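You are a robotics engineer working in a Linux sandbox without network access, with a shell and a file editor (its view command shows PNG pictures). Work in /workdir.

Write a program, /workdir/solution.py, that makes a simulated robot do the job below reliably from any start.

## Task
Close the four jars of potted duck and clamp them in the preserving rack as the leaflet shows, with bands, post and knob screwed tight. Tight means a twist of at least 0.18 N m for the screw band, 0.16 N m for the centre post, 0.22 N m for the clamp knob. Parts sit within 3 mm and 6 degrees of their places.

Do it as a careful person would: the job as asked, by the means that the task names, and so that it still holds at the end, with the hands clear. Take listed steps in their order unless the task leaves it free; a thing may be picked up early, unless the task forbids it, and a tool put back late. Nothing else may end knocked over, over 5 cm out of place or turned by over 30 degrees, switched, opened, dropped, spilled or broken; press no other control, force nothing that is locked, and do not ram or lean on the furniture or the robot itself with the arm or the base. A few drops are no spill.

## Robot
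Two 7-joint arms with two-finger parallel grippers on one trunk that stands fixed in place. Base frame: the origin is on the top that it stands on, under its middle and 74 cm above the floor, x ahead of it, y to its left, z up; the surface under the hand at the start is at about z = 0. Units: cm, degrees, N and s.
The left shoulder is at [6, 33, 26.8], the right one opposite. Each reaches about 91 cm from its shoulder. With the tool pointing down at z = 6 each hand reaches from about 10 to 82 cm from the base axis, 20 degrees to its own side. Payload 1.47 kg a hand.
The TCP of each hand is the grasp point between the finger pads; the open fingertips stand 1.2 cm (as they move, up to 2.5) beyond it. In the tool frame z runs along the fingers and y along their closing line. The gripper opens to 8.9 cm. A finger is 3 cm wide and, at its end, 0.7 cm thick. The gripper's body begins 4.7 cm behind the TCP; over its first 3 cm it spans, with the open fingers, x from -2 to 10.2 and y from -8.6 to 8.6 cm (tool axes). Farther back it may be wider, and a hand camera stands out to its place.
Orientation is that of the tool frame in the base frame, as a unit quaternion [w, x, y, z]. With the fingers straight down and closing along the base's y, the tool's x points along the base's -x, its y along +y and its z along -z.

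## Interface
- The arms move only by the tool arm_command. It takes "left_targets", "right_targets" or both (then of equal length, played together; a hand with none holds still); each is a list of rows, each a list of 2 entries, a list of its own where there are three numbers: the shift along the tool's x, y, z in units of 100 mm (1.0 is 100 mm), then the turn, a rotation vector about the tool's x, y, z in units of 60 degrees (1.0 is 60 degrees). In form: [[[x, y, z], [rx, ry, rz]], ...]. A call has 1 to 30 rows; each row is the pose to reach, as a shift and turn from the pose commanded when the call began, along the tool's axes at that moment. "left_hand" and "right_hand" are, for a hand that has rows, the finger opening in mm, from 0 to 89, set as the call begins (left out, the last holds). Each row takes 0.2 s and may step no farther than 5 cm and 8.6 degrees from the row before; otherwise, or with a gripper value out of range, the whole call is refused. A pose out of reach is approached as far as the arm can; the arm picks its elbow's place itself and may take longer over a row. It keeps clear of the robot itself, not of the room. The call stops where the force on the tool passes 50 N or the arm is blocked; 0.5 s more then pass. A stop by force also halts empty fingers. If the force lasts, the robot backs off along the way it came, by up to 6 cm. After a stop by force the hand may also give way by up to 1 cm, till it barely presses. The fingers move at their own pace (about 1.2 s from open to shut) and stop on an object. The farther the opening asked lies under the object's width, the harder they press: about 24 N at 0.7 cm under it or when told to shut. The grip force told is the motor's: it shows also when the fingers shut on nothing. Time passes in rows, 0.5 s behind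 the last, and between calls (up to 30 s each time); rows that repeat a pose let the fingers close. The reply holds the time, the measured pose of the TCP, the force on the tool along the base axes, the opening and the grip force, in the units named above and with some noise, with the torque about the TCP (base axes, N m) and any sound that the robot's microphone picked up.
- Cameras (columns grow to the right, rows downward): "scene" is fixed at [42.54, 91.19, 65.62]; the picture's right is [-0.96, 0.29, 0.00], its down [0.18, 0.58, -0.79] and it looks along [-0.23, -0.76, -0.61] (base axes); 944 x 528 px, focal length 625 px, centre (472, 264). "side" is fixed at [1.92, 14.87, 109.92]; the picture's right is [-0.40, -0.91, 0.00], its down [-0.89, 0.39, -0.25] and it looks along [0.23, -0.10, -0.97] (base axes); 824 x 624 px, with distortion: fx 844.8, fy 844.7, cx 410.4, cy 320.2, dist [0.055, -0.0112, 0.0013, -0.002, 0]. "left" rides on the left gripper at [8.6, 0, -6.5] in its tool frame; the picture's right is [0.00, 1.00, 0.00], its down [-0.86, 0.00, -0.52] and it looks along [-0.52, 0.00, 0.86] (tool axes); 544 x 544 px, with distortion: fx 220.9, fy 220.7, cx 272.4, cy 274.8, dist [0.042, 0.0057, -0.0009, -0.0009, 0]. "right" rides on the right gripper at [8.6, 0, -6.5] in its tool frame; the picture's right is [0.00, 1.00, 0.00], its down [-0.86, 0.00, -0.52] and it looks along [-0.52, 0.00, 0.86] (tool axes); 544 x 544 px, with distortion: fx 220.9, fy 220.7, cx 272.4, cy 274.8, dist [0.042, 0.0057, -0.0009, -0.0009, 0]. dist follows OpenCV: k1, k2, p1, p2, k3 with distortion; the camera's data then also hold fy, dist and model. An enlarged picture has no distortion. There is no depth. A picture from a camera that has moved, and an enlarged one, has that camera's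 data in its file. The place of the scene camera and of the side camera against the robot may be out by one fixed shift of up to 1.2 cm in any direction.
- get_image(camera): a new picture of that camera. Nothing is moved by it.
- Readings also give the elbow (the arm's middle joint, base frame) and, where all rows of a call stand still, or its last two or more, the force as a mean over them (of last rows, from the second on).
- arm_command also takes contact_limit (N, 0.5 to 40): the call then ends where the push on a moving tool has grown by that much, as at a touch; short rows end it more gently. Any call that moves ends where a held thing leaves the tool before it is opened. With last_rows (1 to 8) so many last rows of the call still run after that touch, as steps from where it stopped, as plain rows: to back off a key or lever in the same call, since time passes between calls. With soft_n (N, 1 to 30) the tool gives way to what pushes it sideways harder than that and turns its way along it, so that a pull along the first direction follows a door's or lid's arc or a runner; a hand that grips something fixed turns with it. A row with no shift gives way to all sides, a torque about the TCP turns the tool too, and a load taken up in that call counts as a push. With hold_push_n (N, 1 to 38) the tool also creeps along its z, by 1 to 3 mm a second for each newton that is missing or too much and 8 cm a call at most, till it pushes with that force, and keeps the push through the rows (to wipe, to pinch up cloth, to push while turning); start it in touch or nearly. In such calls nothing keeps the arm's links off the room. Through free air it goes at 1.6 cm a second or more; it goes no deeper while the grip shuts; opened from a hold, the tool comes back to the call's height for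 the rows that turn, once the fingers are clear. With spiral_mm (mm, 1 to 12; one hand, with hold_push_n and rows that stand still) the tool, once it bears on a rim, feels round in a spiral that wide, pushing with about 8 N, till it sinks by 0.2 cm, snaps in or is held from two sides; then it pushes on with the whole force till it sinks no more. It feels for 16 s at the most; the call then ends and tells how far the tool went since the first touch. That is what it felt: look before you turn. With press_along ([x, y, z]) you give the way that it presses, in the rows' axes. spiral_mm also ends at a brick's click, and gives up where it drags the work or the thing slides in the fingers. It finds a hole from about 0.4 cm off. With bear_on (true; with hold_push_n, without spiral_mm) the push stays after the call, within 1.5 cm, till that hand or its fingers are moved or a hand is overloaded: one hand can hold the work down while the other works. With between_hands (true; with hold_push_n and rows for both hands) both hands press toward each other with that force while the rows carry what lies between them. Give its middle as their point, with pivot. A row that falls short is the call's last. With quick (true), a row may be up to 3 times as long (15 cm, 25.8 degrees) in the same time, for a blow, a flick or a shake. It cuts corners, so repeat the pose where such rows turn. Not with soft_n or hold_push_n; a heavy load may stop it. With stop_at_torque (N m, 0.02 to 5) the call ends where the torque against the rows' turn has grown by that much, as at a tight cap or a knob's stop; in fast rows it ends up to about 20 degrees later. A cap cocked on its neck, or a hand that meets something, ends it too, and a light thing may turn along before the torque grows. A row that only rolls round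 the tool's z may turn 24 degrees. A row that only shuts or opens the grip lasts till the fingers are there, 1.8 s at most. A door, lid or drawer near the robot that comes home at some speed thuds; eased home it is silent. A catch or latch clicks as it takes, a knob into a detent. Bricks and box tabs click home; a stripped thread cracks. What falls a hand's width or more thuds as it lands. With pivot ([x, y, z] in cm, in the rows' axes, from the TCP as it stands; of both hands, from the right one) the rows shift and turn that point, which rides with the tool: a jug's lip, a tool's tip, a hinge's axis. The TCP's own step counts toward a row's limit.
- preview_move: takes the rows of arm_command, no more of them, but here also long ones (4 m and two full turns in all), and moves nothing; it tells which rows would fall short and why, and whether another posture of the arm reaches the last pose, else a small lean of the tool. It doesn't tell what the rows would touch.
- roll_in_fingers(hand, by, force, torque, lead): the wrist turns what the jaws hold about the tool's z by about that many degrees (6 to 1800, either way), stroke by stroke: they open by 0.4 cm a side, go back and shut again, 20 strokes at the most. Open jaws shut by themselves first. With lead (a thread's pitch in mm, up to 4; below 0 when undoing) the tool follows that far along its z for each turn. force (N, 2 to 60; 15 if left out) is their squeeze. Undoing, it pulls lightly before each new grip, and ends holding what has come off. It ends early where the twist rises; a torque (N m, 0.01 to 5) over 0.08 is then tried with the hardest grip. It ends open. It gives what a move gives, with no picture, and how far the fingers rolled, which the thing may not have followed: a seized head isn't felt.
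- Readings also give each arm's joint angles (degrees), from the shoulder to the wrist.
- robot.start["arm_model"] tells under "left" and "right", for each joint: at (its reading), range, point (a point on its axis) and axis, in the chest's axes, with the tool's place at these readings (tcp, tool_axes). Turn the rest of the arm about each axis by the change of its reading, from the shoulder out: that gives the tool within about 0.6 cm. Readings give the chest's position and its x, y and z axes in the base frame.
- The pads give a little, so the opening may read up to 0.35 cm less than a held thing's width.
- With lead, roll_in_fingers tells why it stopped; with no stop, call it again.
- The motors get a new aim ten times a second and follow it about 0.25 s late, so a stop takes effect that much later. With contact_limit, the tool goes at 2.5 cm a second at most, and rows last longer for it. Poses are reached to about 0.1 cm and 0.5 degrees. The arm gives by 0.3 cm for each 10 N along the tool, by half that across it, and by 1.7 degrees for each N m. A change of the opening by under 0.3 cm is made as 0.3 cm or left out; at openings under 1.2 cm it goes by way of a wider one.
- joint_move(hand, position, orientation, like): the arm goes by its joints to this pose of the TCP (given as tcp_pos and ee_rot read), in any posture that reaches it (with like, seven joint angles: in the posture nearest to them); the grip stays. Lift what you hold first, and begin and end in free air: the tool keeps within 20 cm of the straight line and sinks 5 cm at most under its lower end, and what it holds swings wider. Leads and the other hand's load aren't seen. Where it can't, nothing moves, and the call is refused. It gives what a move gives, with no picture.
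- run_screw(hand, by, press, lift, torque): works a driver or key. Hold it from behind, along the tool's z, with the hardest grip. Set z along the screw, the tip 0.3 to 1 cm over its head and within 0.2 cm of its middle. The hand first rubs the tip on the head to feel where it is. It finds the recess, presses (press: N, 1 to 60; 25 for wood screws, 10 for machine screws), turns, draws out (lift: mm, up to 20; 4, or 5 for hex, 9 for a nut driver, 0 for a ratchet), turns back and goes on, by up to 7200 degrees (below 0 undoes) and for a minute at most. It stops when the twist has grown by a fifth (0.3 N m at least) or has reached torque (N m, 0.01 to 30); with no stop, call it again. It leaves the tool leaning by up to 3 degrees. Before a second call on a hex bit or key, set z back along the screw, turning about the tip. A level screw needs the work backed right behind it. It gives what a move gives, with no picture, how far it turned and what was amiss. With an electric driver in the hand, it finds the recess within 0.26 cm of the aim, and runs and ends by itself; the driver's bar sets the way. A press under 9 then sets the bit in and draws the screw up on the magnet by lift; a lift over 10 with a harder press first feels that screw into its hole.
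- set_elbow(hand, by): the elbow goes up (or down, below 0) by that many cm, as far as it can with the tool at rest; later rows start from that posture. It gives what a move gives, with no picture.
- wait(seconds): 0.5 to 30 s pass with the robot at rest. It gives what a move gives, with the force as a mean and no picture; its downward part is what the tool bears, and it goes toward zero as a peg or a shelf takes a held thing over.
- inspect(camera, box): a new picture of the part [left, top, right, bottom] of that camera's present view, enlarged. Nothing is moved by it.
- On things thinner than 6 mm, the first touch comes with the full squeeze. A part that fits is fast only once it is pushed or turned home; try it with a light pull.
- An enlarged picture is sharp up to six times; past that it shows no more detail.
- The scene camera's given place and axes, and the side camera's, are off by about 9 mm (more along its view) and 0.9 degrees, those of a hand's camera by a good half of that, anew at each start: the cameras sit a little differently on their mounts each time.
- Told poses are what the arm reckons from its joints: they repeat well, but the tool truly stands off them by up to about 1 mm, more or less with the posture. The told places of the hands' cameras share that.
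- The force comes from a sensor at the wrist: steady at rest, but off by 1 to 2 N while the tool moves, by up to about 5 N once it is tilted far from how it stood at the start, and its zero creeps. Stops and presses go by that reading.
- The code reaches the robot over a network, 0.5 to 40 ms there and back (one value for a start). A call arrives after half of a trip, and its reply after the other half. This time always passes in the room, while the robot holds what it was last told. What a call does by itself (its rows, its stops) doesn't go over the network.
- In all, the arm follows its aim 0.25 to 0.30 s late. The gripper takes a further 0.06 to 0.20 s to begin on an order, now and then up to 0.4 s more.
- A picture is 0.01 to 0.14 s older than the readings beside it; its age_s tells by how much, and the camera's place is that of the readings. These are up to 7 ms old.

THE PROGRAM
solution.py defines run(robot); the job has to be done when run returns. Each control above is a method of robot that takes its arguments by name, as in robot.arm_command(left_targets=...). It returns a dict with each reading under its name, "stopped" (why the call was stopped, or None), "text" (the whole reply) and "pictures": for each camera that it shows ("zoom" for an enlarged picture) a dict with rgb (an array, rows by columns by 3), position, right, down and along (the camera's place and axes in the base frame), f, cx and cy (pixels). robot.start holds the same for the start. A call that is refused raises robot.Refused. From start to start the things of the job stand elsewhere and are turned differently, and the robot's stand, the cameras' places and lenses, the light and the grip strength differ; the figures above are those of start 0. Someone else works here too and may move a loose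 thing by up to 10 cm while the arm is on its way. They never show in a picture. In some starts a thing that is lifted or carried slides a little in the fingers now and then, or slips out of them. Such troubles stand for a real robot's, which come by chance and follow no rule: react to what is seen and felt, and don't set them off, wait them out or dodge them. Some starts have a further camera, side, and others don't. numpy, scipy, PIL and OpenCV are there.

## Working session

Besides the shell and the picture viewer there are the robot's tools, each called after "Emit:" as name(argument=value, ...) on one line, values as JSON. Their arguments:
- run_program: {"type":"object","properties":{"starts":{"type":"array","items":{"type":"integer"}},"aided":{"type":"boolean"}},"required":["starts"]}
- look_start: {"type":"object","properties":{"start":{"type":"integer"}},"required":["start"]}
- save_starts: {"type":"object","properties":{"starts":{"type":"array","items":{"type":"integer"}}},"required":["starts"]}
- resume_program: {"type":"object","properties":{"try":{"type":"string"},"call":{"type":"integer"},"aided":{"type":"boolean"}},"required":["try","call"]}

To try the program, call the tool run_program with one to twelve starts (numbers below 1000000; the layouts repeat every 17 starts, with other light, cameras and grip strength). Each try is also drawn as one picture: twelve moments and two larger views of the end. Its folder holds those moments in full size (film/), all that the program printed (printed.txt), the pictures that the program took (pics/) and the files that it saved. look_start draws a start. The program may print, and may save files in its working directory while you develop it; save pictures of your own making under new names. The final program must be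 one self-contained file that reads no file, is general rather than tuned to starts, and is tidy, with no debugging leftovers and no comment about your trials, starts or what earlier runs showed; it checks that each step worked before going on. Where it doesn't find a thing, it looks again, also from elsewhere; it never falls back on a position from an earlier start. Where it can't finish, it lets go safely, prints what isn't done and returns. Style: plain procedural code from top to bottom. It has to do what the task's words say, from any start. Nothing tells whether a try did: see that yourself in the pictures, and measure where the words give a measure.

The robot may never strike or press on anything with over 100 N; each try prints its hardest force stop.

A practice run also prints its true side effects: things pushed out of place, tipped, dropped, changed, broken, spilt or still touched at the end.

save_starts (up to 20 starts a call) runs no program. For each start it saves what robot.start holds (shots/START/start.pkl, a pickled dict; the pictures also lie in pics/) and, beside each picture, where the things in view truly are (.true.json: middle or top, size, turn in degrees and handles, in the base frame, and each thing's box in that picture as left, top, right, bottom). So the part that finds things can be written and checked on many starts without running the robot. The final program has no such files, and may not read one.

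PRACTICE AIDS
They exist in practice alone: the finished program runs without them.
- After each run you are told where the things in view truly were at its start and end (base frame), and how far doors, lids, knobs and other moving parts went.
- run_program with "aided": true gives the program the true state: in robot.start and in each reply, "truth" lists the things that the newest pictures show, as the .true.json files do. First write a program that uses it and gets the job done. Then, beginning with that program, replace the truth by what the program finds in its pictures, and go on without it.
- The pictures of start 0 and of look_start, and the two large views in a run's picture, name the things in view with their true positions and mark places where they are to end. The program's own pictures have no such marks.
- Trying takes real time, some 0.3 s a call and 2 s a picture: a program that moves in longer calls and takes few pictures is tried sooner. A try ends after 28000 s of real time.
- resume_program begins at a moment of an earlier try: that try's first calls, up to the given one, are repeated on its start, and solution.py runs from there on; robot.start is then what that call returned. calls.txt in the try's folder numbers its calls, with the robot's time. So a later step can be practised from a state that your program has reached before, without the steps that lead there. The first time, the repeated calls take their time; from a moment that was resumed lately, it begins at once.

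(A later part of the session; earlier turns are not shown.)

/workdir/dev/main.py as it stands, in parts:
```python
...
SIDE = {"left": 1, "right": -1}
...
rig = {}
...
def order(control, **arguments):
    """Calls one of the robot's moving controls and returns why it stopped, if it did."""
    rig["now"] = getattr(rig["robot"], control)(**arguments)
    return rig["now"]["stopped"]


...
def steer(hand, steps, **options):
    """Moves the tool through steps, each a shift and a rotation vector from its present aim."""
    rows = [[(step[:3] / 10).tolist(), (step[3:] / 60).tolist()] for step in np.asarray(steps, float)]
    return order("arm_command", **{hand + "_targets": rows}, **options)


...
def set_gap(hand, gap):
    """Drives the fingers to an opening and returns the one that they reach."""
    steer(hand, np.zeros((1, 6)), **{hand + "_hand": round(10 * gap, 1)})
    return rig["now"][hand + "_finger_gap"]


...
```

```bash
cd /workdir && tail -22 runs/017_start0/calls.txt; grep -n "MOUNT" runs/017_start0/printed.txt; cat dev/x1.py; sed -n 900,937p runs/017_start0/printed.txt | cut -c1-260; ls runs/017_start0 | grep -v fit
```

```text
725 1477.2 s arm_command
726 1477.3 s inspect
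727 1479.3 s arm_command
728 1482.7 s joint_move
729 1485.8 s joint_move
730 1487.8 s joint_move
731 1489.0 s arm_command
732 1489.0 s inspect
733 1491.8 s arm_command
734 1491.8 s inspect
735 1492.8 s arm_command
736 1495.4 s arm_command
737 1561.7 s roll_in_fingers
738 1626.6 s roll_in_fingers
739 1665.8 s roll_in_fingers
740 1666.7 s arm_command
741 1667.9 s arm_command
742 1667.9 s inspect
743 1669.1 s joint_move
744 1670.1 s arm_command
745 1672.2 s joint_move
746 1675.2 s joint_move
24:[  42] MOUNT left True [0.0949, 0.0701, 0.2692, -0.4374, 0.5117, 0.1567]
43:[  78] MOUNT right True [-0.0257, 0.1435, -0.0317, 0.5925, 0.3051, 0.4082]

def run(robot):
    begin(robot)
    ims = []
    for hand, side in SIDE.items():
        bring(hand, rest_posture(hand, pointing([26, 48 * side, 42], 90 * side, 75)))
        p = robot.get_image(camera=hand)['pictures'][hand]
        im = (255 * (p['rgb'][:, :, ::-1] / 255.) ** 0.7).astype(np.uint8).copy()
        view = dict(pose=camera_pose(p), f=p['f'], centre=np.array([p['cx'], p['cy']]))
        for y in (60, 70, 80, 90, 100):
            u = pixels(view, frame(), np.array([[28, y * side, 0.]]))[0]
            cv2.circle(im, (int(u[0]), int(u[1])), 2, (0, 255, 0), -1); cv2.putText(im, str(y), (int(u[0]) + 4, int(u[1])), 0, .35, (0, 255, 0))
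        ims.append(im)
    cv2.imwrite('sides.png', np.hstack(ims))
    print('-' * 3000)
[1437] << set_on True
[1437] << install 
[1437] >> install knob
[1437] >> pick_up left knob [ 27.39 -29.62  -0.41] lean 5.0 pitch 0
[1440] joint r  [28.05, -73.94, 35.95] q [-76, -2, 14, 98, 1, 84, 0] gap 7.2 F [0.2, -0.1, -0.2] Tz 0.01   
[1441] arm_c l  [31.71, 16.88, 22.0] q [34, -33, -1, 148, -1, 65, -106] gap 4.56 F [0.1, 1.1, 0.2] Tz -0.01   
[1444] joint l  [27.43, -30.14, 22.01] q [72, 56, -2, 33, 0, 96, -19] gap 4.56 F [-0.1, 1.3, 0.3] Tz -0.01   
[1445] arm_c l {'left_hand': 54.0} [27.45, -30.14, 22.04] q [72, 56, -2, 33, 0, 96, -19] gap 5.35 F [-0.2, 0.9, 0.0] Tz -0.01   
[1445]   fit#259 knob [ 27.46 -29.28   0.18] lean 5.0 score 0.88 delta [ 0.06  0.39  0.56  0.    0.   -0.  ]
[1453] arm_c l {'contact_limit': 6} [27.54, -29.81, 6.12] q [72, 54, -1, 62, -1, 69, -19] gap 5.35 F [-0.2, 0.9, 0.2] Tz -0.01   
[1453]   fit#260 knob [ 27.48 -29.24   0.1 ] lean 4.9 score 0.86 delta [ 0.03  0.04 -0.08 -0.14 -0.29 -0.  ]
[1453]   fit#261 knob [ 27.48 -29.24   0.1 ] lean 4.9 score 0.87 delta [ 0.    0.22 -0.06  4.88  0.26 -0.  ]
[1454] arm_c l {'contact_limit': 6} [27.55, -29.83, 6.18] q [72, 53, -1, 64, -1, 67, -18] gap 5.35 F [-0.3, 1.2, -0.2] Tz -0.01   
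[1456] arm_c l {'contact_limit': 5} [27.47, -29.4, 3.25] q [72, 55, -1, 66, -1, 64, -18] gap 5.35 F [0.0, 1.1, 0.2] Tz -0.02   
[1458] arm_c l {'left_hand': 30.0} [27.47, -29.4, 3.25] q [72, 55, -1, 66, -1, 64, -18] gap 3.79 F [0.1, 1.2, 0.1] Tz -0.02   
[1460] arm_c l  [27.48, -29.44, 5.16] q [72, 54, -1, 65, -1, 66, -18] gap 3.79 F [-0.2, 1.0, -0.7] Tz -0.02   
[1461] arm_c l  [27.46, -29.49, 22.07] q [71, 51, 0, 42, -2, 92, -18] gap 3.79 F [-0.4, 1.2, -0.1] Tz -0.02   
[1461]   fit#262 knob [ 27.5  -29.33  18.91] lean 5.4 score 0.78 delta [-0.12 -0.05  0.05  0.21 -0.28  0.  ]
[1461] << pick_up True
[1461] >> set_on left
[1463] joint r  [28.05, -73.94, 35.95] q [-76, -2, 14, 98, 1, 84, 0] gap 7.2 F [0.2, 0.0, -0.1] Tz 0.01   
[1467] joint l  [31.83, 16.86, 22.04] q [33, -33, -1, 148, 0, 65, 133] gap 3.79 F [-0.2, 1.0, 0.1] Tz -0.01   
[1467]   fit#263 knob [31.88 16.88 18.83] lean 0.2 score 0.75 delta [ 0.12  0.11 -0.05  0.01 -0.1   0.  ]
[1467]   fit#264 cross [31.79 16.86  8.74] lean 0.0 score 0.73 delta [-0.14  0.07 -0.01 -0.   -0.    0.44]
[1470] arm_c l {'contact_limit': 6} [31.77, 16.89, 16.28] q [32, -28, 0, 155, 0, 54, 133] gap 3.79 F [-0.2, 1.0, 0.2] Tz -0.01   
[1470]   fit#265 knob [31.83 16.92 13.12] lean 0.2 score 0.81 delta [-0.    0.01  0.05 -0.04 -0.12 -0.  ]
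[1470] >> lower_onto left goal [31.79 16.86 10.54]
[1472] arm_c l {'contact_limit': 5} [31.75, 16.81, 15.26] q [32, -27, 0, 155, 0, 52, 133] gap 3.79 F [-0.2, 1.1, -0.4] Tz -0.01   
[1473] arm_c l {'contact_limit': 5} [31.74, 16.83, 15.25] q [32, -27, 0, 156, 0, 52, 133] gap 3.79 F [-0.2, 1.0, -0.1] Tz -0.01   
[1475] arm_c l {'contact_limit': 4} [31.72, 16.82, 14.62] q [32, -26, 0, 156, 0, 50, 133] gap 3.79 F [-0.1, 1.4, 0.1] Tz 0.0  STOP stopped in row 8 (left hand): the force on the tool changed by as much as was asked; the commanded pose now lies on the row's lin
[1475] << lower_onto True
[1476] arm_c l {'left_hand': 50.0} [31.72, 16.82, 14.62] q [32, -26, 0, 156, 0, 50, 133] gap 4.99 F [-0.2, 1.3, 0.1] Tz 0.0   
[1477] arm_c l  [31.71, 16.84, 17.49] q [32, -30, 0, 154, 0, 56, 133] gap 4.99 F [-0.2, 0.9, -0.3] Tz -0.02   
[1477]   fit#266 knob [31.72 16.95 11.17] lean 0.0 score 0.86 delta [ 0.05 -0.09 -0.07  0.01  0.04 -0.  ]
[1477]   fit#267 knob [31.72 16.95 11.17] lean 0.0 score 0.86 delta [ 0.05 -0.09 -0.07  0.01  0.04 -0.  ]
[1477] << set_on True
[1477] << install 
[1477] >> screw_home knob
calls.txt
film
film.png
pics
printed.txt
solution.py
```

```bash
cd /workdir && awk '/>> run_down/{c++} c==1' runs/017_start0/printed.txt | head -34 | cut -c1-260; echo ......; awk '/>> tighten/{c++} c==1' runs/017_start0/printed.txt | cut -c1-240 | head -90
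```

```text
[ 836] >> run_down 
[ 838] joint r  [28.0, -73.96, 36.03] q [-78, -3, 16, 98, 1, 84, 0] gap 5.71 F [0.4, -0.3, -0.1] Tz 0.0   
[ 839] arm_c l  [35.22, 22.03, 21.99] q [22, -31, -1, 147, 0, 64, -104] gap 6.31 F [-0.1, 0.5, -0.1] Tz -0.01   
[ 843] joint l  [35.29, 22.01, 21.96] q [18, -31, 2, 147, 1, 64, 45] gap 6.31 F [0.4, 0.5, 0.0] Tz -0.01   
[ 844] arm_c l {'left_hand': 67.0} [35.29, 22.01, 21.96] q [18, -31, 2, 147, 1, 64, 45] gap 6.72 F [0.2, 0.4, -0.2] Tz -0.01   
[ 844]   fit#195 band [35.32 22.    7.24] lean 0.0 score 0.81 delta [ 0.02  0.01 -0.04  0.   -0.   -0.  ]
[ 848] arm_c l {'contact_limit': 6} [35.35, 22.04, 13.14] q [18, -23, 3, 156, 1, 46, 45] gap 6.72 F [0.0, 0.7, -0.5] Tz 0.0   
[ 848]   fit#196 band [35.27 21.98  7.23] lean 0.0 score 0.85 delta [ 0.02 -0.04 -0.02 -0.   -0.   -0.  ]
[ 850] arm_c l {'contact_limit': 6} [35.28, 21.92, 13.05] q [18, -22, 3, 156, 2, 46, 45] gap 6.67 F [0.3, 0.5, -0.3] Tz -0.01   
[ 852] arm_c l {'contact_limit': 5} [35.3, 22.0, 10.2] q [18, -18, 3, 158, 1, 40, 45] gap 6.72 F [0.1, 0.3, 0.0] Tz -0.01   
[ 853] arm_c l  [35.29, 22.0, 10.22] q [18, -18, 3, 158, 2, 40, 45] gap 6.72 F [0.2, 0.2, 0.1] Tz -0.01   
[ 855] arm_c l {'left_hand': 43.0} [35.25, 22.0, 10.23] q [18, -19, 3, 159, 2, 39, 45] gap 5.04 F [-0.7, 0.7, 2.6] Tz -0.01   
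[ 859] arm_c l {'hold_push_n': 8} [35.23, 22.0, 9.96] q [44, -20, -25, 158, -12, 40, -124] gap 5.04 F [-4.2, 0.3, 6.7] Tz 0.02   
[ 861] arm_c l {'left_hand': 61.0} [35.21, 22.0, 9.95] q [44, -20, -25, 158, -13, 40, -124] gap 6.08 F [-0.1, 0.6, -0.3] Tz -0.01   
[ 863] arm_c l  [35.25, 22.01, 9.7] q [15, -18, 6, 159, 3, 39, 44] gap 6.08 F [0.1, 0.5, -0.2] Tz -0.01   
[ 864] arm_c l  [35.27, 22.01, 10.06] q [15, -18, 6, 159, 3, 39, 44] gap 6.08 F [0.3, 0.5, -0.6] Tz -0.01   
[ 866] arm_c l {'left_hand': 43.0} [35.27, 22.0, 10.07] q [15, -18, 6, 159, 3, 39, 44] gap 5.04 F [0.3, 0.7, -0.4] Tz -0.01   
[ 870] arm_c l {'hold_push_n': 8} [35.25, 22.0, 9.84] q [41, -19, -22, 158, -11, 40, -126] gap 5.04 F [-4.1, 2.2, 6.4] Tz 0.01   
[ 871] arm_c l {'left_hand': 61.0} [35.25, 22.0, 9.83] q [41, -19, -22, 158, -11, 40, -126] gap 6.08 F [0.2, 0.8, -0.5] Tz -0.01   
[ 874] arm_c l  [35.3, 22.02, 9.61] q [13, -17, 9, 159, 4, 38, 42] gap 6.08 F [0.2, 0.9, -0.4] Tz -0.01   
[ 875] arm_c l  [35.28, 21.91, 9.78] q [13, -18, 9, 159, 4, 39, 43] gap 6.08 F [0.1, 1.2, -0.9] Tz -0.01   
[ 876] arm_c l {'left_hand': 43.0} [35.26, 21.92, 9.78] q [13, -18, 9, 159, 4, 39, 43] gap 4.99 F [0.0, 1.2, -0.2] Tz -0.01   
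[ 880] arm_c l {'hold_push_n': 8} [35.25, 21.96, 9.69] q [39, -18, -19, 158, -9, 39, -127] gap 4.99 F [-4.5, 2.3, 7.9] Tz 0.09   
[ 882] arm_c l {'left_hand': 61.0} [35.24, 21.97, 9.68] q [38, -18, -19, 159, -9, 39, -127] gap 6.08 F [0.0, 0.7, -0.2] Tz -0.01   
[ 885] arm_c l  [35.28, 21.96, 9.33] q [11, -17, 10, 159, 5, 38, 42] gap 6.08 F [0.2, 0.8, 0.0] Tz -0.01   
[ 886] arm_c l {'left_hand': 63.0} [35.28, 21.95, 9.33] q [11, -17, 10, 159, 5, 38, 42] gap 6.36 F [0.2, 0.7, -0.1] Tz -0.01   
[ 887] arm_c l  [35.27, 21.96, 12.27] q [11, -22, 10, 157, 5, 44, 42] gap 6.36 F [-0.3, 0.6, -0.3] Tz -0.01   
[ 887]   fit#197 band [35.27 21.95  6.72] lean 0.5 score 0.89 delta [ 0.03  0.    0.04 -0.38 -0.27 -0.  ]
[ 887]   fit#198 band [35.27 21.95  6.72] lean 0.5 score 0.89 delta [ 0.03  0.    0.04 -0.38 -0.26  0.  ]
[ 887] << run_down 
[ 887] >> install band
[ 887] >> pick_up right band [28.23 -1.12  0.52] lean 0.2 pitch 0
[ 892] arm_c l  [35.22, 21.93, 22.01] q [11, -31, 9, 147, 5, 64, 42] gap 6.36 F [0.2, 0.9, -0.2] Tz -0.01   
[ 895] joint l  [28.07, 73.87, 35.98] q [-51, -2, -10, 98, 0, 85, 0] gap 6.36 F [0.1, 0.6, -0.4] Tz -0.01   
......
[1165] >> tighten 
[1167] arm_c r  [36.86, 13.47, 21.94] q [43, 18, 15, 96, -5, 66, -40] gap 6.36 F [0.2, -0.2, -0.4] Tz 0.0   
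[1169] joint r  [32.41, -30.28, 31.99] q [-11, -44, 11, 137, 8, 86, -22] gap 6.36 F [0.4, -0.2, 0.0] Tz 0.01   
[1172] joint r  [27.95, -74.03, 36.05] q [-79, -2, 17, 98, 1, 84, -1] gap 6.36 F [0.3, -0.1, -0.2] Tz 0.01   
[1175] joint l  [34.55, 29.9, 21.98] q [46, -62, -84, 153, 12, 64, -107] gap 6.36 F [-0.3, 1.2, 0.6] Tz 0.01   
[1176] arm_c l {'left_hand': 72.0} [34.55, 29.91, 21.98] q [46, -62, -84, 153, 12, 64, -107] gap 7.15 F [-0.3, 1.2, 0.4] Tz 0.01   
[1183] arm_c l {'contact_limit': 8} [34.52, 29.86, 6.52] q [66, -64, -116, 150, 1, 52, -123] gap 7.15 F [-0.5, 1.2, 0.3] Tz 0.04   
[1183]   fit#238 band [35.25 22.07  6.71] lean 0.0 score 0.82 delta [-0.12 -0.03 -0.   -0.   -0.    0.  ]
[1185] arm_c l {'contact_limit': 8} [34.73, 28.15, 5.94] q [68, -65, -117, 151, 0, 48, -123] gap 7.15 F [-0.3, 1.4, 0.6] Tz 0.01   
[1188] arm_c l {'contact_limit': 6} [35.13, 23.21, 4.69] q [74, -69, -120, 155, 0, 37, -123] gap 7.15 F [-0.7, 1.6, 0.0] Tz 0.07   
[1190] arm_c l {'left_hand': 44.0} [35.13, 23.23, 4.69] q [74, -69, -120, 155, 0, 37, -123] gap 5.16 F [-0.7, 1.9, 0.2] Tz 0.06   
[1192] joint r  [31.58, -26.07, 31.96] q [-1, -44, 9, 138, 9, 85, 71] gap 6.36 F [0.0, -0.3, 0.1] Tz 0.01   
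[1195] joint r  [35.34, 21.87, 22.03] q [67, 31, -7, 76, 4, 73, 130] gap 6.36 F [0.2, -0.2, -0.1] Tz 0.01   
[1197] arm_c r {'right_hand': 63.0} [35.25, 22.03, 21.97] q [67, 31, -7, 75, 4, 73, 130] gap 6.36 F [0.2, -0.3, -0.1] Tz 0.01   
[1197]   fit#239 band [35.25 21.86  6.72] lean 0.0 score 0.77 delta [ 0.21  0.01  0.01 -0.   -0.    0.  ]
[1202] arm_c r {'contact_limit': 6} [35.19, 21.82, 12.58] q [67, 35, -6, 85, 4, 60, 130] gap 6.36 F [0.2, -0.1, -0.1] Tz 0.01   
[1202]   fit#240 band [35.25 21.88  6.73] lean 0.0 score 0.79 delta [-0.02 -0.    0.01 -0.   -0.    0.  ]
[1203] arm_c r {'contact_limit': 6} [35.36, 21.88, 12.64] q [66, 35, -6, 85, 4, 60, 130] gap 6.36 F [0.1, -0.2, 0.1] Tz 0.01   
[1205] arm_c r {'contact_limit': 5} [35.2, 21.84, 9.61] q [66, 37, -6, 87, 4, 56, 130] gap 6.36 F [0.1, -0.2, -0.2] Tz 0.02   
[1205] >> twist_tight right
[1206] arm_c r  [35.2, 21.85, 9.61] q [66, 37, -6, 87, 4, 56, 130] gap 6.36 F [0.1, -0.1, -0.1] Tz 0.02   
[1209] arm_c r {'right_hand': 43.0} [35.22, 21.87, 9.63] q [66, 37, -6, 87, 4, 56, 130] gap 5.08 F [2.4, -0.4, -0.1] Tz -0.03   
[1210] arm_c r  [35.22, 21.89, 9.64] q [67, 37, -6, 87, 5, 56, 131] gap 5.08 F [1.9, -0.5, 0.1] Tz 0.24   
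[1211] arm_c r  [35.2, 21.89, 9.63] q [67, 37, -6, 87, 5, 56, 133] gap 5.08 F [2.6, -0.6, -0.2] Tz 0.38   
[1211] << twist_tight True
[1213] arm_c r {'right_hand': 63.0} [35.16, 21.83, 9.62] q [67, 37, -7, 88, 5, 56, 134] gap 6.31 F [0.1, 0.0, 0.0] Tz 0.01   
[1214] arm_c r  [35.16, 21.85, 12.51] q [67, 35, -7, 86, 5, 59, 134] gap 6.31 F [0.1, -0.2, -0.1] Tz 0.01   
[1215] arm_c r  [35.18, 21.8, 21.96] q [67, 31, -7, 77, 4, 73, 134] gap 6.31 F [0.1, 0.0, 0.0] Tz 0.01   
[1217] joint r  [31.5, -26.12, 31.98] q [-2, -44, 9, 138, 10, 85, 73] gap 6.31 F [0.1, -0.3, -0.2] Tz 0.0   
[1220] joint r  [28.15, -73.9, 36.02] q [-81, -2, 19, 98, 1, 85, 0] gap 6.31 F [0.1, -0.1, -0.2] Tz 0.01   
[1222] arm_c l {'left_hand': 72.0} [35.11, 23.21, 4.69] q [74, -69, -120, 155, 0, 37, -123] gap 7.2 F [-0.5, 1.3, 0.0] Tz 0.04   
[1224] arm_c l  [34.54, 29.99, 6.49] q [66, -64, -116, 149, 0, 52, -123] gap 7.2 F [-0.3, 1.4, 0.1] Tz 0.0   
[1225] arm_c l  [34.52, 30.05, 22.01] q [46, -62, -84, 153, 12, 65, -107] gap 7.2 F [-0.4, 1.2, -0.1] Tz 0.02   
[1225] << tighten 
```

```bash
cd /workdir && cat > dev/x1.py <<'EOF'

def tr(robot, tag):
    r = robot.get_image(camera='scene')
    out = []
    for t in r.get('truth', []):
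        if any(k in t['name'] for k in ('cross', 'knob', 'post', 'rack')):
            out.append('%s z%.2f yaw %.1f' % (t['name'][-10:], t['centre'][2], t['yaw']))
    print(tag, ' | '.join(out), flush=True)

def run(robot):
    rig.update(robot=robot, now=robot.start, held=dict.fromkeys(SIDE))
    hand = 'right'
    r = robot.get_image(camera='scene')
    print([ (t['name'], t.keys()) for t in r['truth']][:2])
    tr(robot, 'start')
    steer(hand, [(0, 0, 0, 0, 0, -a) for a in range(20, 181, 20)])
    for stroke in range(4):
        set_gap(hand, 3.0)
        tr(robot, 'gripped')
        for k in range(12):
            steer(hand, [(0, 0, 0, 0, 0, a) for a in (5, 10, 10, 10)])
            T = rig['now'][hand + '_ft_torque'][2]
            tr(robot, 'T %.2f' % T)
            if T > 0.3: print('-' * 3000); return
        set_gap(hand, 4.8)
        steer(hand, [(0, 0, 0, 0, 0, -a) for a in range(20, 121, 20)])
    print('-' * 3000)
EOF
cat dev/main.py dev/trace.py dev/x1.py > solution.py
```

```text
(no output)
```

Emit:
resume_program(try="017_start0", call=738, aided=true)

```text
start 0: the program ran to its end; ended at 1685 s after 83 calls; force stops 0; side effects: pd knob is still touched; picture: runs/018_start0/film.png
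truly, at the start (base frame, cm): preserving rack middle [31.8, 17.0, 1.0], turned -80.0 degrees; potted duck jar middle [19.6, 44.8, 4.5], turned -24.0 degrees; glass lid middle [15.9, -2.9, 0.8], turned -113.0 degrees; potted duck jar middle [23.8, 35.9, 4.5], turned 32.0 degrees; glass lid middle [1.3, -19.5, 0.7], turned 138.0 degrees; potted duck jar middle [35.7, 37.2, 4.5], turned 81.0 degrees; glass lid middle [21.2, -16.6, 1.6], turned -90.0 degrees; potted duck jar middle [20.3, 53.6, 4.5], turned 46.0 degrees; glass lid middle [13.0, -14.0, 0.7], turned 157.0 degrees; hold-down cross middle [38.8, -6.0, 1.8], turned -90.0 degrees; screw band middle [28.2, -1.0, 2.0], turned 90.0 degrees; screw band middle [28.2, -8.8, 2.0], turned 90.0 degrees; screw band middle [28.9, -21.0, 2.0], turned -159.0 degrees; screw band middle [40.0, -29.0, 1.7], turned -127.0 degrees; centre post middle [35.4, 53.7, 6.4], turned 84.0 degrees; clamp knob middle [27.4, -29.3, 1.1], turned -120.0 degrees
truly, at the end (base frame, cm): preserving rack middle [31.7, 17.0, 1.0], turned -80.0 degrees; potted duck jar middle [36.6, 13.5, 4.3], turned 147.0 degrees; glass lid middle [26.5, 20.4, 7.9], turned 127.0 degrees; potted duck jar middle [26.6, 20.4, 4.2], turned -146.0 degrees; glass lid middle [36.5, 13.4, 7.9], turned 25.0 degrees; potted duck jar middle [35.1, 21.9, 4.3], turned 0.0 degrees; glass lid middle [35.2, 21.9, 7.9], turned -94.0 degrees; potted duck jar middle [28.2, 11.9, 4.3], turned 135.0 degrees; glass lid middle [28.2, 11.8, 7.9], turned 112.0 degrees; hold-down cross middle [31.7, 17.0, 9.7], turned 41.0 degrees; screw band middle [26.6, 20.4, 7.8], turned -85.0 degrees; screw band middle [28.2, 11.9, 7.7], turned -79.0 degrees; screw band middle [35.1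, 21.9, 7.7], turned -78.0 degrees; screw band middle [36.6, 13.5, 7.7], turned 88.0 degrees; centre post middle [31.7, 17.0, 6.2], turned -43.0 degrees; clamp knob middle [31.7, 16.9, 11.6], turned -73.0 degrees
---------------------------------------------------------------------------------------------------------------------------------------------------------------------------------------------------------------------------------------------------------------------------------------------------------------------------------------------------------------------------------------------------------------------------------------------------------------------------------------------------------------------------------------------------------------------------------------------------------------------------------------------------------------------------------------------------------------------------------------------------------------------------------------------------------------------------------------------------------------------------------------------------------------------------------------------------------------------------------------------------------------------------------------------------------------------------------------------------------------------------------------------------------------------------------------------------------------------------------------------------------------------------------------------------------------------------------------------------------------------------------------------------------------------------------------------------------------------------------------------------------------------------------------------------------------------------------------------------------------------------------------------------------------------------------------------------------------------------------------------------------------------------------------------------------------------------------------------------------------------------------------------------------------------------------------------------------------------------------------------------------------------------------------------------------------------------------------------------------------------------------------------------------------------------------------------------------------------------------------------------------------------------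------------------------------------------------------------------------------------------------------------------------------------------------------------------------------------------------------------------------------------------------------------------------------------------------------------------------
```

```bash
cd /workdir && grep -v "^\[ *[0-9]*\] arm_c" runs/018_start0/printed.txt | cut -c1-300 | head -80
```

```text
[('preserving rack', dict_keys(['name', 'centre', 'size', 'yaw', 'tilt', 'foot_top_z'])), ('potted duck jar', dict_keys(['name', 'centre', 'size', 'yaw', 'tilt', 'foot_top_z']))]
start rving rack z1.00 yaw -80.0 | down cross z9.70 yaw 41.0 | entre post z6.20 yaw -49.0 | clamp knob z11.70 yaw -98.0
gripped rving rack z1.00 yaw -80.0 | down cross z9.70 yaw 41.0 | entre post z6.20 yaw -49.0 | clamp knob z11.70 yaw -98.0
T 0.01 rving rack z1.00 yaw -80.0 | down cross z9.70 yaw 41.0 | entre post z6.20 yaw -49.0 | clamp knob z11.70 yaw -108.0
T 0.02 rving rack z1.00 yaw -80.0 | down cross z9.70 yaw 41.0 | entre post z6.20 yaw -49.0 | clamp knob z11.70 yaw -118.0
T -0.01 rving rack z1.00 yaw -80.0 | down cross z9.70 yaw 41.0 | entre post z6.20 yaw -49.0 | clamp knob z11.70 yaw -128.0
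T 0.00 rving rack z1.00 yaw -80.0 | down cross z9.70 yaw 41.0 | entre post z6.20 yaw -49.0 | clamp knob z11.70 yaw -138.0
T 0.01 rving rack z1.00 yaw -80.0 | down cross z9.70 yaw 41.0 | entre post z6.20 yaw -49.0 | clamp knob z11.70 yaw -147.0
T 0.01 rving rack z1.00 yaw -80.0 | down cross z9.70 yaw 41.0 | entre post z6.20 yaw -49.0 | clamp knob z11.70 yaw -158.0
T 0.01 rving rack z1.00 yaw -80.0 | down cross z9.70 yaw 41.0 | entre post z6.20 yaw -49.0 | clamp knob z11.70 yaw -168.0
T 0.02 rving rack z1.00 yaw -80.0 | down cross z9.70 yaw 41.0 | entre post z6.20 yaw -49.0 | clamp knob z11.70 yaw -178.0
T 0.02 rving rack z1.00 yaw -80.0 | down cross z9.70 yaw 41.0 | entre post z6.20 yaw -49.0 | clamp knob z11.70 yaw 172.0
T 0.05 rving rack z1.00 yaw -80.0 | down cross z9.70 yaw 41.0 | entre post z6.20 yaw -49.0 | clamp knob z11.70 yaw 162.0
T 0.04 rving rack z1.00 yaw -80.0 | down cross z9.70 yaw 41.0 | entre post z6.20 yaw -49.0 | clamp knob z11.70 yaw 152.0
T 0.00 rving rack z1.00 yaw -80.0 | down cross z9.70 yaw 41.0 | entre post z6.20 yaw -49.0 | clamp knob z11.70 yaw 142.0
gripped rving rack z1.00 yaw -80.0 | down cross z9.70 yaw 41.0 | entre post z6.20 yaw -49.0 | clamp knob z11.70 yaw 142.0
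T 0.02 rving rack z1.00 yaw -80.0 | down cross z9.70 yaw 41.0 | entre post z6.20 yaw -49.0 | clamp knob z11.70 yaw 132.0
T -0.01 rving rack z1.00 yaw -80.0 | down cross z9.70 yaw 41.0 | entre post z6.20 yaw -49.0 | clamp knob z11.70 yaw 122.0
T 0.01 rving rack z1.00 yaw -80.0 | down cross z9.70 yaw 41.0 | entre post z6.20 yaw -49.0 | clamp knob z11.60 yaw 112.0
T 0.01 rving rack z1.00 yaw -80.0 | down cross z9.70 yaw 41.0 | entre post z6.20 yaw -49.0 | clamp knob z11.60 yaw 102.0
T 0.00 rving rack z1.00 yaw -80.0 | down cross z9.70 yaw 41.0 | entre post z6.20 yaw -49.0 | clamp knob z11.60 yaw 93.0
T 0.04 rving rack z1.00 yaw -80.0 | down cross z9.70 yaw 41.0 | entre post z6.20 yaw -49.0 | clamp knob z11.60 yaw 82.0
T 0.07 rving rack z1.00 yaw -80.0 | down cross z9.70 yaw 41.0 | entre post z6.20 yaw -49.0 | clamp knob z11.60 yaw 72.0
T 0.09 rving rack z1.00 yaw -80.0 | down cross z9.70 yaw 41.0 | entre post z6.20 yaw -49.0 | clamp knob z11.60 yaw 62.0
T 0.11 rving rack z1.00 yaw -80.0 | down cross z9.70 yaw 41.0 | entre post z6.20 yaw -49.0 | clamp knob z11.60 yaw 53.0
T 0.12 rving rack z1.00 yaw -80.0 | down cross z9.70 yaw 41.0 | entre post z6.20 yaw -49.0 | clamp knob z11.60 yaw 43.0
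T 0.13 rving rack z1.00 yaw -80.0 | down cross z9.70 yaw 41.0 | entre post z6.20 yaw -49.0 | clamp knob z11.60 yaw 33.0
T 0.13 rving rack z1.00 yaw -80.0 | down cross z9.70 yaw 41.0 | entre post z6.20 yaw -49.0 | clamp knob z11.60 yaw 23.0
gripped rving rack z1.00 yaw -80.0 | down cross z9.70 yaw 41.0 | entre post z6.20 yaw -49.0 | clamp knob z11.60 yaw 23.0
T 0.03 rving rack z1.00 yaw -80.0 | down cross z9.70 yaw 41.0 | entre post z6.20 yaw -45.0 | clamp knob z11.60 yaw 19.0
T 0.12 rving rack z1.00 yaw -80.0 | down cross z9.70 yaw 41.0 | entre post z6.20 yaw -45.0 | clamp knob z11.60 yaw 15.0
T 0.12 rving rack z1.00 yaw -80.0 | down cross z9.70 yaw 41.0 | entre post z6.20 yaw -45.0 | clamp knob z11.60 yaw 5.0
T 0.16 rving rack z1.00 yaw -80.0 | down cross z9.70 yaw 41.0 | entre post z6.20 yaw -45.0 | clamp knob z11.60 yaw -5.0
T 0.11 rving rack z1.00 yaw -80.0 | down cross z9.70 yaw 41.0 | entre post z6.20 yaw -43.0 | clamp knob z11.60 yaw -13.0
T 0.21 rving rack z1.00 yaw -80.0 | down cross z9.70 yaw 41.0 | entre post z6.20 yaw -43.0 | clamp knob z11.60 yaw -23.0
T 0.23 rving rack z1.00 yaw -80.0 | down cross z9.70 yaw 41.0 | entre post z6.20 yaw -43.0 | clamp knob z11.60 yaw -33.0
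T 0.25 rving rack z1.00 yaw -80.0 | down cross z9.70 yaw 41.0 | entre post z6.20 yaw -43.0 | clamp knob z11.60 yaw -43.0
T 0.24 rving rack z1.00 yaw -80.0 | down cross z9.70 yaw 41.0 | entre post z6.20 yaw -43.0 | clamp knob z11.60 yaw -53.0
T 0.26 rving rack z1.00 yaw -80.0 | down cross z9.70 yaw 41.0 | entre post z6.20 yaw -43.0 | clamp knob z11.60 yaw -63.0
T 0.33 rving rack z1.00 yaw -80.0 | down cross z9.70 yaw 41.0 | entre post z6.20 yaw -43.0 | clamp knob z11.60 yaw -73.0
------------------------------------------------------------------------------------------------------------------------------------------------------------------------------------------------------------------------------------------------------------------------------------------------------------
```

```bash
cd /workdir && cat > dev/x1.py <<'EOF'

def tr(robot, tag):
    r = robot.get_image(camera='scene')
    out = []
    for t in r.get('truth', []):
        if any(k in t['name'] for k in ('cross', 'knob', 'post', 'rack')):
            out.append('%s z%.2f yaw %.1f' % (t['name'][-5:], t['centre'][2], t['yaw']))
    print('TR', tag, ' | '.join(out), flush=True)

def run(robot):
    rig.update(robot=robot, now=robot.start, held=dict.fromkeys(SIDE))
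    hand = 'right'
    tr(robot, 'start')
    for stroke in range(4):
        set_gap(hand, 3.0)
        tr(robot, 'gripped')
        steer(hand, [(0, 0, 0.1 * a / 360, 0, 0, a) for a in range(20, 161, 20)])
        tr(robot, 'turned')
        set_gap(hand, 4.8)
        tr(robot, 'opened')
        steer(hand, [(0, 0, 0, 0, 0, -a) for a in range(20, 161, 20)])
        tr(robot, 'back')
    for k in range(4):
        order("roll_in_fingers", hand=hand, by=300, force=15, torque=0.3, lead=1)
        tr(robot, 'rolled')
    print('-' * 1500)
EOF
cat dev/main.py dev/trace.py dev/x1.py > solution.py
```

```text
(no output)
```

Emit:
resume_program(try="017_start0", call=736, aided=true)

```text
start 0: the program ran to its end; ended at 1619 s after 41 calls; force stops 0; side effects: none; picture: runs/019_start0/film.png
truly, at the start (base frame, cm): preserving rack middle [31.8, 17.0, 1.0], turned -80.0 degrees; potted duck jar middle [19.6, 44.8, 4.5], turned -24.0 degrees; glass lid middle [15.9, -2.9, 0.8], turned -113.0 degrees; potted duck jar middle [23.8, 35.9, 4.5], turned 32.0 degrees; glass lid middle [1.3, -19.5, 0.7], turned 138.0 degrees; potted duck jar middle [35.7, 37.2, 4.5], turned 81.0 degrees; glass lid middle [21.2, -16.6, 1.6], turned -90.0 degrees; potted duck jar middle [20.3, 53.6, 4.5], turned 46.0 degrees; glass lid middle [13.0, -14.0, 0.7], turned 157.0 degrees; hold-down cross middle [38.8, -6.0, 1.8], turned -90.0 degrees; screw band middle [28.2, -1.0, 2.0], turned 90.0 degrees; screw band middle [28.2, -8.8, 2.0], turned 90.0 degrees; screw band middle [28.9, -21.0, 2.0], turned -159.0 degrees; screw band middle [40.0, -29.0, 1.7], turned -127.0 degrees; centre post middle [35.4, 53.7, 6.4], turned 84.0 degrees; clamp knob middle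 [27.4, -29.3, 1.1], turned -120.0 degrees
truly, at the end (base frame, cm): preserving rack middle [31.7, 17.0, 1.0], turned -80.0 degrees; potted duck jar middle [36.8, 13.6, 4.3], turned 149.0 degrees; glass lid middle [26.7, 20.5, 7.9], turned 126.0 degrees; potted duck jar middle [26.7, 20.5, 4.3], turned -147.0 degrees; glass lid middle [36.7, 13.5, 7.9], turned 26.0 degrees; potted duck jar middle [35.2, 22.0, 4.3], turned 1.0 degrees; glass lid middle [35.3, 21.9, 7.9], turned -93.0 degrees; potted duck jar middle [28.3, 12.0, 4.3], turned 135.0 degrees; glass lid middle [28.4, 12.0, 7.9], turned 112.0 degrees; hold-down cross middle [31.8, 16.9, 9.7], turned 41.0 degrees; screw band middle [26.7, 20.5, 7.8], turned -93.0 degrees; screw band middle [28.3, 12.0, 7.7], turned -80.0 degrees; screw band middle [35.2, 22.0, 7.7], turned -79.0 degrees; screw band middle [36.8, 13.6, 7.7], turned 88.0 degrees; centre post middle [31.7, 17.0, 6.2], turned -49.0 degrees; clamp knob middle [31.7, 17.0, 11.7], turned 27.0 degrees
 3
TR rolled  rack z1.00 yaw -80.0 | cross z9.70 yaw 41.0 |  post z6.20 yaw -49.0 |  knob z12.00 yaw -152.0
[1569] roll_ r {'by': 300, 'force': 15, 'torque': 0.3, 'lead': 1} [31.7, 16.96, 14.03] q [54, 23, 11, 101, -5, 56, 55] gap 5.52 F [-0.1, -0.1, 0.0] Tz 0.01   fingers rolled: 300.0 | strokes: 3
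TR rolled  rack z1.00 yaw -80.0 | cross z9.70 yaw 41.0 |  post z6.20 yaw -49.0 |  knob z11.90 yaw -92.0
[1599] roll_ r {'by': 300, 'force': 15, 'torque': 0.3, 'lead': 1} [31.74, 16.98, 14.03] q [43, 25, 23, 101, -11, 57, -1] gap 5.52 F [-0.2, 0.1, 0.0] Tz 0.01   fingers rolled: 300.0 | strokes: 4
TR rolled  rack z1.00 yaw -80.0 | cross z9.70 yaw 41.0 |  post z6.20 yaw -49.0 |  knob z11.80 yaw -32.0
[1619] roll_ r {'by': 300, 'force': 15, 'torque': 0.3, 'lead': 1} [31.68, 17.06, 13.95] q [58, 23, 6, 101, -2, 56, 114] gap 5.52 F [0.0, -0.1, 0.0] Tz 0.01   fingers rolled: 300.0 | strokes: 3
TR rolled  rack z1.00 yaw -80.0 | cross z9.70 yaw 41.0 |  post z6.20 yaw -49.0 |  knob z11.70 yaw 27.0
------------------------------------------------------------------------------------------------------------------------------------------------------------------------------------------------------------------------------------------------------------------------------------------------------------------------------------------------------------------------------------------------------------------------------------------------------------------------------------------------------------------------------------------------------------------------------------------------------------------------------------------------------------------------------------------------------------------------------------------------------------------------------------------------------------------------------------------------------------------------------------------------------------------------------------------------------------------------------------------------------------------------------------------------------------------------------------------------------------------------------------------------------------------------------------------------------------------------------------------------------------------------------------------------------------------------------------------------------------------------------------------------------------------------------------------------------------------------------------------------------------------------------------------------------------
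```

```bash
cd /workdir && cut -c1-220 runs/019_start0/printed.txt | head -80
```

```text
TR start  rack z1.00 yaw -80.0 | cross z9.70 yaw 41.0 |  post z6.20 yaw -49.0 |  knob z12.20 yaw 71.0
[1491] arm_c r {'right_hand': 30.0} [31.69, 16.89, 14.28] q [60, 22, 4, 103, -2, 55, -7] gap 3.79 F [0.0, 0.0, 0.3] Tz 0.01   
TR gripped  rack z1.00 yaw -80.0 | cross z9.70 yaw 41.0 |  post z6.20 yaw -49.0 |  knob z12.20 yaw 71.0
[1494] arm_c r  [31.71, 17.02, 14.23] q [80, 24, -20, 102, 10, 56, 146] gap 3.79 F [2.2, 5.4, -0.2] Tz 0.04   
TR turned  rack z1.00 yaw -80.0 | cross z9.70 yaw 41.0 |  post z6.20 yaw -49.0 |  knob z12.20 yaw -89.0
[1495] arm_c r {'right_hand': 48.0} [31.72, 17.03, 14.22] q [80, 24, -20, 102, 10, 56, 146] gap 4.8 F [0.0, -0.2, -0.1] Tz 0.02   
TR opened  rack z1.00 yaw -80.0 | cross z9.70 yaw 41.0 |  post z6.20 yaw -49.0 |  knob z12.20 yaw -90.0
[1498] arm_c r  [31.62, 16.9, 14.28] q [60, 22, 4, 102, -2, 55, -7] gap 4.8 F [0.1, -0.1, -0.2] Tz 0.01   
TR back  rack z1.00 yaw -80.0 | cross z9.70 yaw 41.0 |  post z6.20 yaw -49.0 |  knob z12.20 yaw -90.0
[1499] arm_c r {'right_hand': 30.0} [31.69, 16.86, 14.31] q [60, 22, 4, 102, -2, 56, -7] gap 3.72 F [-0.2, 0.0, 0.0] Tz 0.03   
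TR gripped  rack z1.00 yaw -80.0 | cross z9.70 yaw 41.0 |  post z6.20 yaw -49.0 |  knob z12.20 yaw -90.0
[1502] arm_c r  [31.68, 17.06, 14.27] q [81, 23, -20, 102, 10, 56, 146] gap 3.72 F [2.2, 5.8, -0.3] Tz 0.05   
TR turned  rack z1.00 yaw -80.0 | cross z9.70 yaw 41.0 |  post z6.20 yaw -49.0 |  knob z12.10 yaw 110.0
[1503] arm_c r {'right_hand': 48.0} [31.69, 17.06, 14.26] q [81, 24, -20, 102, 10, 56, 146] gap 4.84 F [0.2, -0.1, 0.0] Tz 0.01   
TR opened  rack z1.00 yaw -80.0 | cross z9.70 yaw 41.0 |  post z6.20 yaw -49.0 |  knob z12.10 yaw 109.0
[1505] arm_c r  [31.71, 16.83, 14.23] q [60, 22, 4, 103, -2, 55, -7] gap 4.84 F [0.3, -0.5, -0.1] Tz 0.01   
TR back  rack z1.00 yaw -80.0 | cross z9.70 yaw 41.0 |  post z6.20 yaw -49.0 |  knob z12.10 yaw 109.0
[1507] arm_c r {'right_hand': 30.0} [31.68, 16.84, 14.23] q [60, 22, 4, 103, -2, 55, -7] gap 3.76 F [-0.1, -0.3, 0.2] Tz 0.0   
TR gripped  rack z1.00 yaw -80.0 | cross z9.70 yaw 41.0 |  post z6.20 yaw -49.0 |  knob z12.10 yaw 109.0
[1509] arm_c r  [31.72, 17.05, 14.17] q [80, 24, -20, 102, 10, 56, 146] gap 3.76 F [0.7, 5.6, -0.1] Tz 0.04   
TR turned  rack z1.00 yaw -80.0 | cross z9.70 yaw 41.0 |  post z6.20 yaw -49.0 |  knob z12.10 yaw -51.0
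[1511] arm_c r {'right_hand': 48.0} [31.73, 17.06, 14.16] q [80, 24, -20, 102, 10, 56, 146] gap 4.75 F [0.0, -0.1, -0.1] Tz 0.01   
TR opened  rack z1.00 yaw -80.0 | cross z9.70 yaw 41.0 |  post z6.20 yaw -49.0 |  knob z12.10 yaw -51.0
[1513] arm_c r  [31.69, 16.89, 14.23] q [59, 22, 4, 102, -2, 55, -7] gap 4.75 F [0.2, -0.1, -0.2] Tz 0.01   
TR back  rack z1.00 yaw -80.0 | cross z9.70 yaw 41.0 |  post z6.20 yaw -49.0 |  knob z12.10 yaw -51.0
[1515] arm_c r {'right_hand': 30.0} [31.69, 16.89, 14.23] q [59, 22, 4, 102, -2, 55, -7] gap 3.79 F [0.2, -0.1, -0.1] Tz 0.02   
TR gripped  rack z1.00 yaw -80.0 | cross z9.70 yaw 41.0 |  post z6.20 yaw -49.0 |  knob z12.10 yaw -51.0
[1517] arm_c r  [31.71, 17.05, 14.18] q [80, 24, -19, 102, 9, 56, 146] gap 3.79 F [2.1, 4.9, 0.0] Tz 0.05   
TR turned  rack z1.00 yaw -80.0 | cross z9.70 yaw 41.0 |  post z6.20 yaw -49.0 |  knob z12.10 yaw 149.0
[1519] arm_c r {'right_hand': 48.0} [31.72, 17.05, 14.17] q [80, 24, -19, 102, 10, 56, 146] gap 4.8 F [0.1, -0.2, 0.1] Tz 0.01   
TR opened  rack z1.00 yaw -80.0 | cross z9.70 yaw 41.0 |  post z6.20 yaw -49.0 |  knob z12.10 yaw 149.0
[1521] arm_c r  [31.7, 16.83, 14.18] q [59, 22, 4, 103, -2, 55, -7] gap 4.8 F [0.1, -0.1, 0.0] Tz 0.01   
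TR back  rack z1.00 yaw -80.0 | cross z9.70 yaw 41.0 |  post z6.20 yaw -49.0 |  knob z12.10 yaw 149.0
[1541] roll_ r {'by': 300, 'force': 15, 'torque': 0.3, 'lead': 1} [31.71, 16.98, 14.07] q [66, 23, -4, 102, 2, 56, 111] gap 5.52 F [0.1, -0.1, 0.1] Tz 0.01   fingers rolled: 300.0 | strokes: 3
TR rolled  rack z1.00 yaw -80.0 | cross z9.70 yaw 41.0 |  post z6.20 yaw -49.0 |  knob z12.00 yaw -152.0
[1569] roll_ r {'by': 300, 'force': 15, 'torque': 0.3, 'lead': 1} [31.7, 16.96, 14.03] q [54, 23, 11, 101, -5, 56, 55] gap 5.52 F [-0.1, -0.1, 0.0] Tz 0.01   fingers rolled: 300.0 | strokes: 3
TR rolled  rack z1.00 yaw -80.0 | cross z9.70 yaw 41.0 |  post z6.20 yaw -49.0 |  knob z11.90 yaw -92.0
[1599] roll_ r {'by': 300, 'force': 15, 'torque': 0.3, 'lead': 1} [31.74, 16.98, 14.03] q [43, 25, 23, 101, -11, 57, -1] gap 5.52 F [-0.2, 0.1, 0.0] Tz 0.01   fingers rolled: 300.0 | strokes: 4
TR rolled  rack z1.00 yaw -80.0 | cross z9.70 yaw 41.0 |  post z6.20 yaw -49.0 |  knob z11.80 yaw -32.0
[1619] roll_ r {'by': 300, 'force': 15, 'torque': 0.3, 'lead': 1} [31.68, 17.06, 13.95] q [58, 23, 6, 101, -2, 56, 114] gap 5.52 F [0.0, -0.1, 0.0] Tz 0.01   fingers rolled: 300.0 | strokes: 3
TR rolled  rack z1.00 yaw -80.0 | cross z9.70 yaw 41.0 |  post z6.20 yaw -49.0 |  knob z11.70 yaw 27.0
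----------------------------------------------------------------------------------------------------------------------------------------------------------------------------------------------------------------------------
```

```bash
cd /workdir; ls -ld --time-style=full-iso runs/01[4-9]* ; ls -l --time-style=full-iso runs/017_start0/solution.py runs/017_start0/fit001_rack.jpg runs/017_start0/fit271_knob.jpg runs/017_start3/fit001_rack.jpg runs/017_start3/fit271_knob.jpg; du -sh runs; df -h /workdir | tail -1; for s in 0 1 2 3; do echo == $s; grep -A2 ">> screw_home post" runs/017_start$s/printed.txt >/dev/null; awk '/>> screw_home post/{c=1} /<< screw_home/{c=0} c' runs/017_start$s/printed.txt | grep "roll_" | cut -c1-330; done
```

```text
drwxr-xr-x 3 agent agent  4096 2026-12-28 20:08:31.331801884 +0000 runs/014_start0
drwxr-xr-x 4 agent agent  4096 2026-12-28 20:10:15.743805701 +0000 runs/015_start12
drwxr-xr-x 4 agent agent  4096 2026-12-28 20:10:20.355805869 +0000 runs/015_start9
drwxr-xr-x 4 agent agent  4096 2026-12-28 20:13:18.015812362 +0000 runs/016_start0
drwxr-xr-x 4 agent agent  4096 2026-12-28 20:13:13.527812198 +0000 runs/016_start1
drwxr-xr-x 4 agent agent  4096 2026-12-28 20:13:14.787812244 +0000 runs/016_start2
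drwxr-xr-x 4 agent agent  4096 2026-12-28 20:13:15.247812261 +0000 runs/016_start3
drwxr-xr-x 4 agent agent 12288 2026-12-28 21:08:29.451933393 +0000 runs/017_start0
drwxr-xr-x 4 agent agent 12288 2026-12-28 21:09:01.219934554 +0000 runs/017_start1
drwxr-xr-x 4 agent agent 12288 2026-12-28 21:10:22.035937508 +0000 runs/017_start2
drwxr-xr-x 4 agent agent 12288 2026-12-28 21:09:08.031934803 +0000 runs/017_start3
drwxr-xr-x 4 agent agent  4096 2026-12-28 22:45:06.216145260 +0000 runs/018_start0
drwxr-xr-x 4 agent agent  4096 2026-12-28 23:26:31.596236099 +0000 runs/019_start0
-rw-r--r-- 1 agent agent 51332 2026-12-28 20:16:33.560724244 +0000 runs/017_start0/fit001_rack.jpg
-rw-r--r-- 1 agent agent 29603 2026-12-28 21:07:39.510067680 +0000 runs/017_start0/fit271_knob.jpg
-rw-r--r-- 1 agent agent 53454 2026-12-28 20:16:09.107902602 +0000 runs/017_start0/solution.py
-rw-r--r-- 1 agent agent 59954 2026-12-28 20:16:33.641215570 +0000 runs/017_start3/fit001_rack.jpg
-rw-r--r-- 1 agent agent 36250 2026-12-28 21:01:44.468637562 +0000 runs/017_start3/fit271_knob.jpg
1.7G	runs
/dev/vda        252G  3.2G   78G   4% /
== 0
[ 322] roll_ r {'by': 1800, 'force': 15, 'torque': 0.21600000000000003, 'lead': 1} [31.75, 17.02, 8.53] q [80, 28, -19, 105, 12, 48, 176] gap 3.84 F [0.1, -0.3, 0.1] Tz -0.02   fingers rolled: 1180.0 | strokes: 7
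[ 357] roll_ r {'by': 1800, 'force': 15, 'torque': 0.21600000000000003, 'lead': 1} [31.7, 16.96, 8.46] q [54, 27, 10, 106, -7, 47, 43] gap 3.89 F [0.2, -0.2, 0.0] Tz -0.01  STOP the twist at the wrist rose to the torque asked for fingers rolled: 257.0 | strokes: 4 | stopped: the twist at the wrist rose to the torque asked for
== 1
[ 321] roll_ r {'by': 1800, 'force': 15, 'torque': 0.21600000000000003, 'lead': 1} [35.6, 20.05, 8.56] q [75, 36, -18, 92, 14, 53, 169] gap 3.74 F [0.1, -0.1, -0.2] Tz 0.0   fingers rolled: 1140.0 | strokes: 7
[ 356] roll_ r {'by': 1800, 'force': 15, 'torque': 0.21600000000000003, 'lead': 1} [35.56, 20.03, 8.58] q [54, 36, 9, 92, -5, 54, 51] gap 3.74 F [-0.1, 0.3, -0.5] Tz 0.01  STOP the twist at the wrist rose to the torque asked for fingers rolled: 283.0 | strokes: 4 | stopped: the twist at the wrist rose to the torque asked for
== 2
[ 317] roll_ r {'by': 1800, 'force': 15, 'torque': 0.21600000000000003, 'lead': 1} [34.36, 7.76, 8.64] q [55, 16, 0, 122, 0, 42, 158] gap 3.84 F [0.1, 0.3, -0.3] Tz 0.0   fingers rolled: 1020.0 | strokes: 7
[ 363] roll_ r {'by': 1800, 'force': 15, 'torque': 0.21600000000000003, 'lead': 1} [34.36, 7.78, 8.57] q [30, 18, 26, 122, -11, 42, -6] gap 3.75 F [0.2, 0.1, -0.3] Tz 0.0  STOP the twist at the wrist rose to the torque asked for fingers rolled: 413.0 | strokes: 5 | stopped: the twist at the wrist rose to the torque asked for
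== 3
[ 317] roll_ r {'by': 1800, 'force': 15, 'torque': 0.21600000000000003, 'lead': 1} [39.48, 10.26, 8.08] q [88, 32, -40, 108, 27, 50, 175] gap 3.8 F [0.0, 0.5, 0.0] Tz 0.01   fingers rolled: 1160.0 | strokes: 7
[ 353] roll_ r {'by': 1800, 'force': 15, 'torque': 0.21600000000000003, 'lead': 1} [39.48, 10.32, 7.87] q [57, 26, -6, 109, 5, 46, 43] gap 3.77 F [-0.1, 1.0, 0.0] Tz 0.0  STOP the twist at the wrist rose to the torque asked for fingers rolled: 257.0 | strokes: 4 | stopped: the twist at the wrist rose to the torque asked for
```

```bash
cd /workdir && for s in 0 1 2 3; do echo == $s; awk '/>> twist_tight/{c=1; printf "\n"} /<< twist_tight/{c=0} c && /arm_c/ {for(i=1;i<=NF;i++) if($i=="Tz") printf "%s ", $(i+1)}' runs/017_start$s/printed.txt; echo; grep "hold_push_n': 8" runs/017_start$s/printed.txt | awk '{for(i=1;i<=NF;i++) if($i=="Tz") printf "%s ", $(i+1)}'; echo; grep -i -c "sound\|crack\|thud\|click" runs/017_start$s/printed.txt; grep "<< pick_up False\|<< set_on False\|spiral" runs/017_start$s/printed.txt | cut -c1-200; done
```

```text
== 0

0.02 -0.03 0.24 0.38 
0.01 0.01 0.25 0.28 
-0.02 0.02 0.2 0.19 0.11 0.08 0.18 0.3 
-0.01 0.03 0.17 0.32 
0.02 0.01 0.09 0.04 0.03 0.06 0.03 0.02 0.07 0.01 0.04 0.1 
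0
== 1

0.0 -0.07 0.21 0.31 
-0.01 -0.01 0.18 0.36 
0.01 -0.03 0.19 0.44 
0.01 -0.06 0.15 0.09 0.44 
0.03 0.04 0.07 0.04 0.02 0.06 0.04 0.03 0.07 0.04 0.04 0.04 
0
[ 697] << pick_up False
== 2

0.0 0.01 0.21 0.27 
-0.02 -0.01 0.16 0.31 
-0.02 -0.04 0.21 0.29 
-0.02 -0.02 0.19 0.14 0.09 0.15 0.29 
0.04 0.03 0.03 -0.01 -0.02 0.03 -0.01 -0.01 0.05 0.02 0.03 0.07 
0
[ 532] << pick_up False
[ 694] << pick_up False
[ 748] << pick_up False
[ 748] << pick_up False
[1468] arm_c l {'hold_push_n': 6, 'spiral_mm': 3, 'press_along': [0.0036413854852216116, 0.005168289168377105, 0.9999800143496969]} [34.44, 7.82, 11.97] q [37, -8, 4, 145, 1, 43, 7] gap 3.36 F [-1.6, 
== 3

0.01 -0.04 0.14 0.37 
0.01 0.0 0.18 0.21 0.11 0.11 0.25 0.39 
-0.01 -0.08 0.2 0.4 
-0.02 0.09 0.19 0.2 0.09 0.0 0.32 
0.04 0.02 0.02 0.02 0.02 0.04 0.03 0.03 0.05 0.03 0.01 0.07 
0
```

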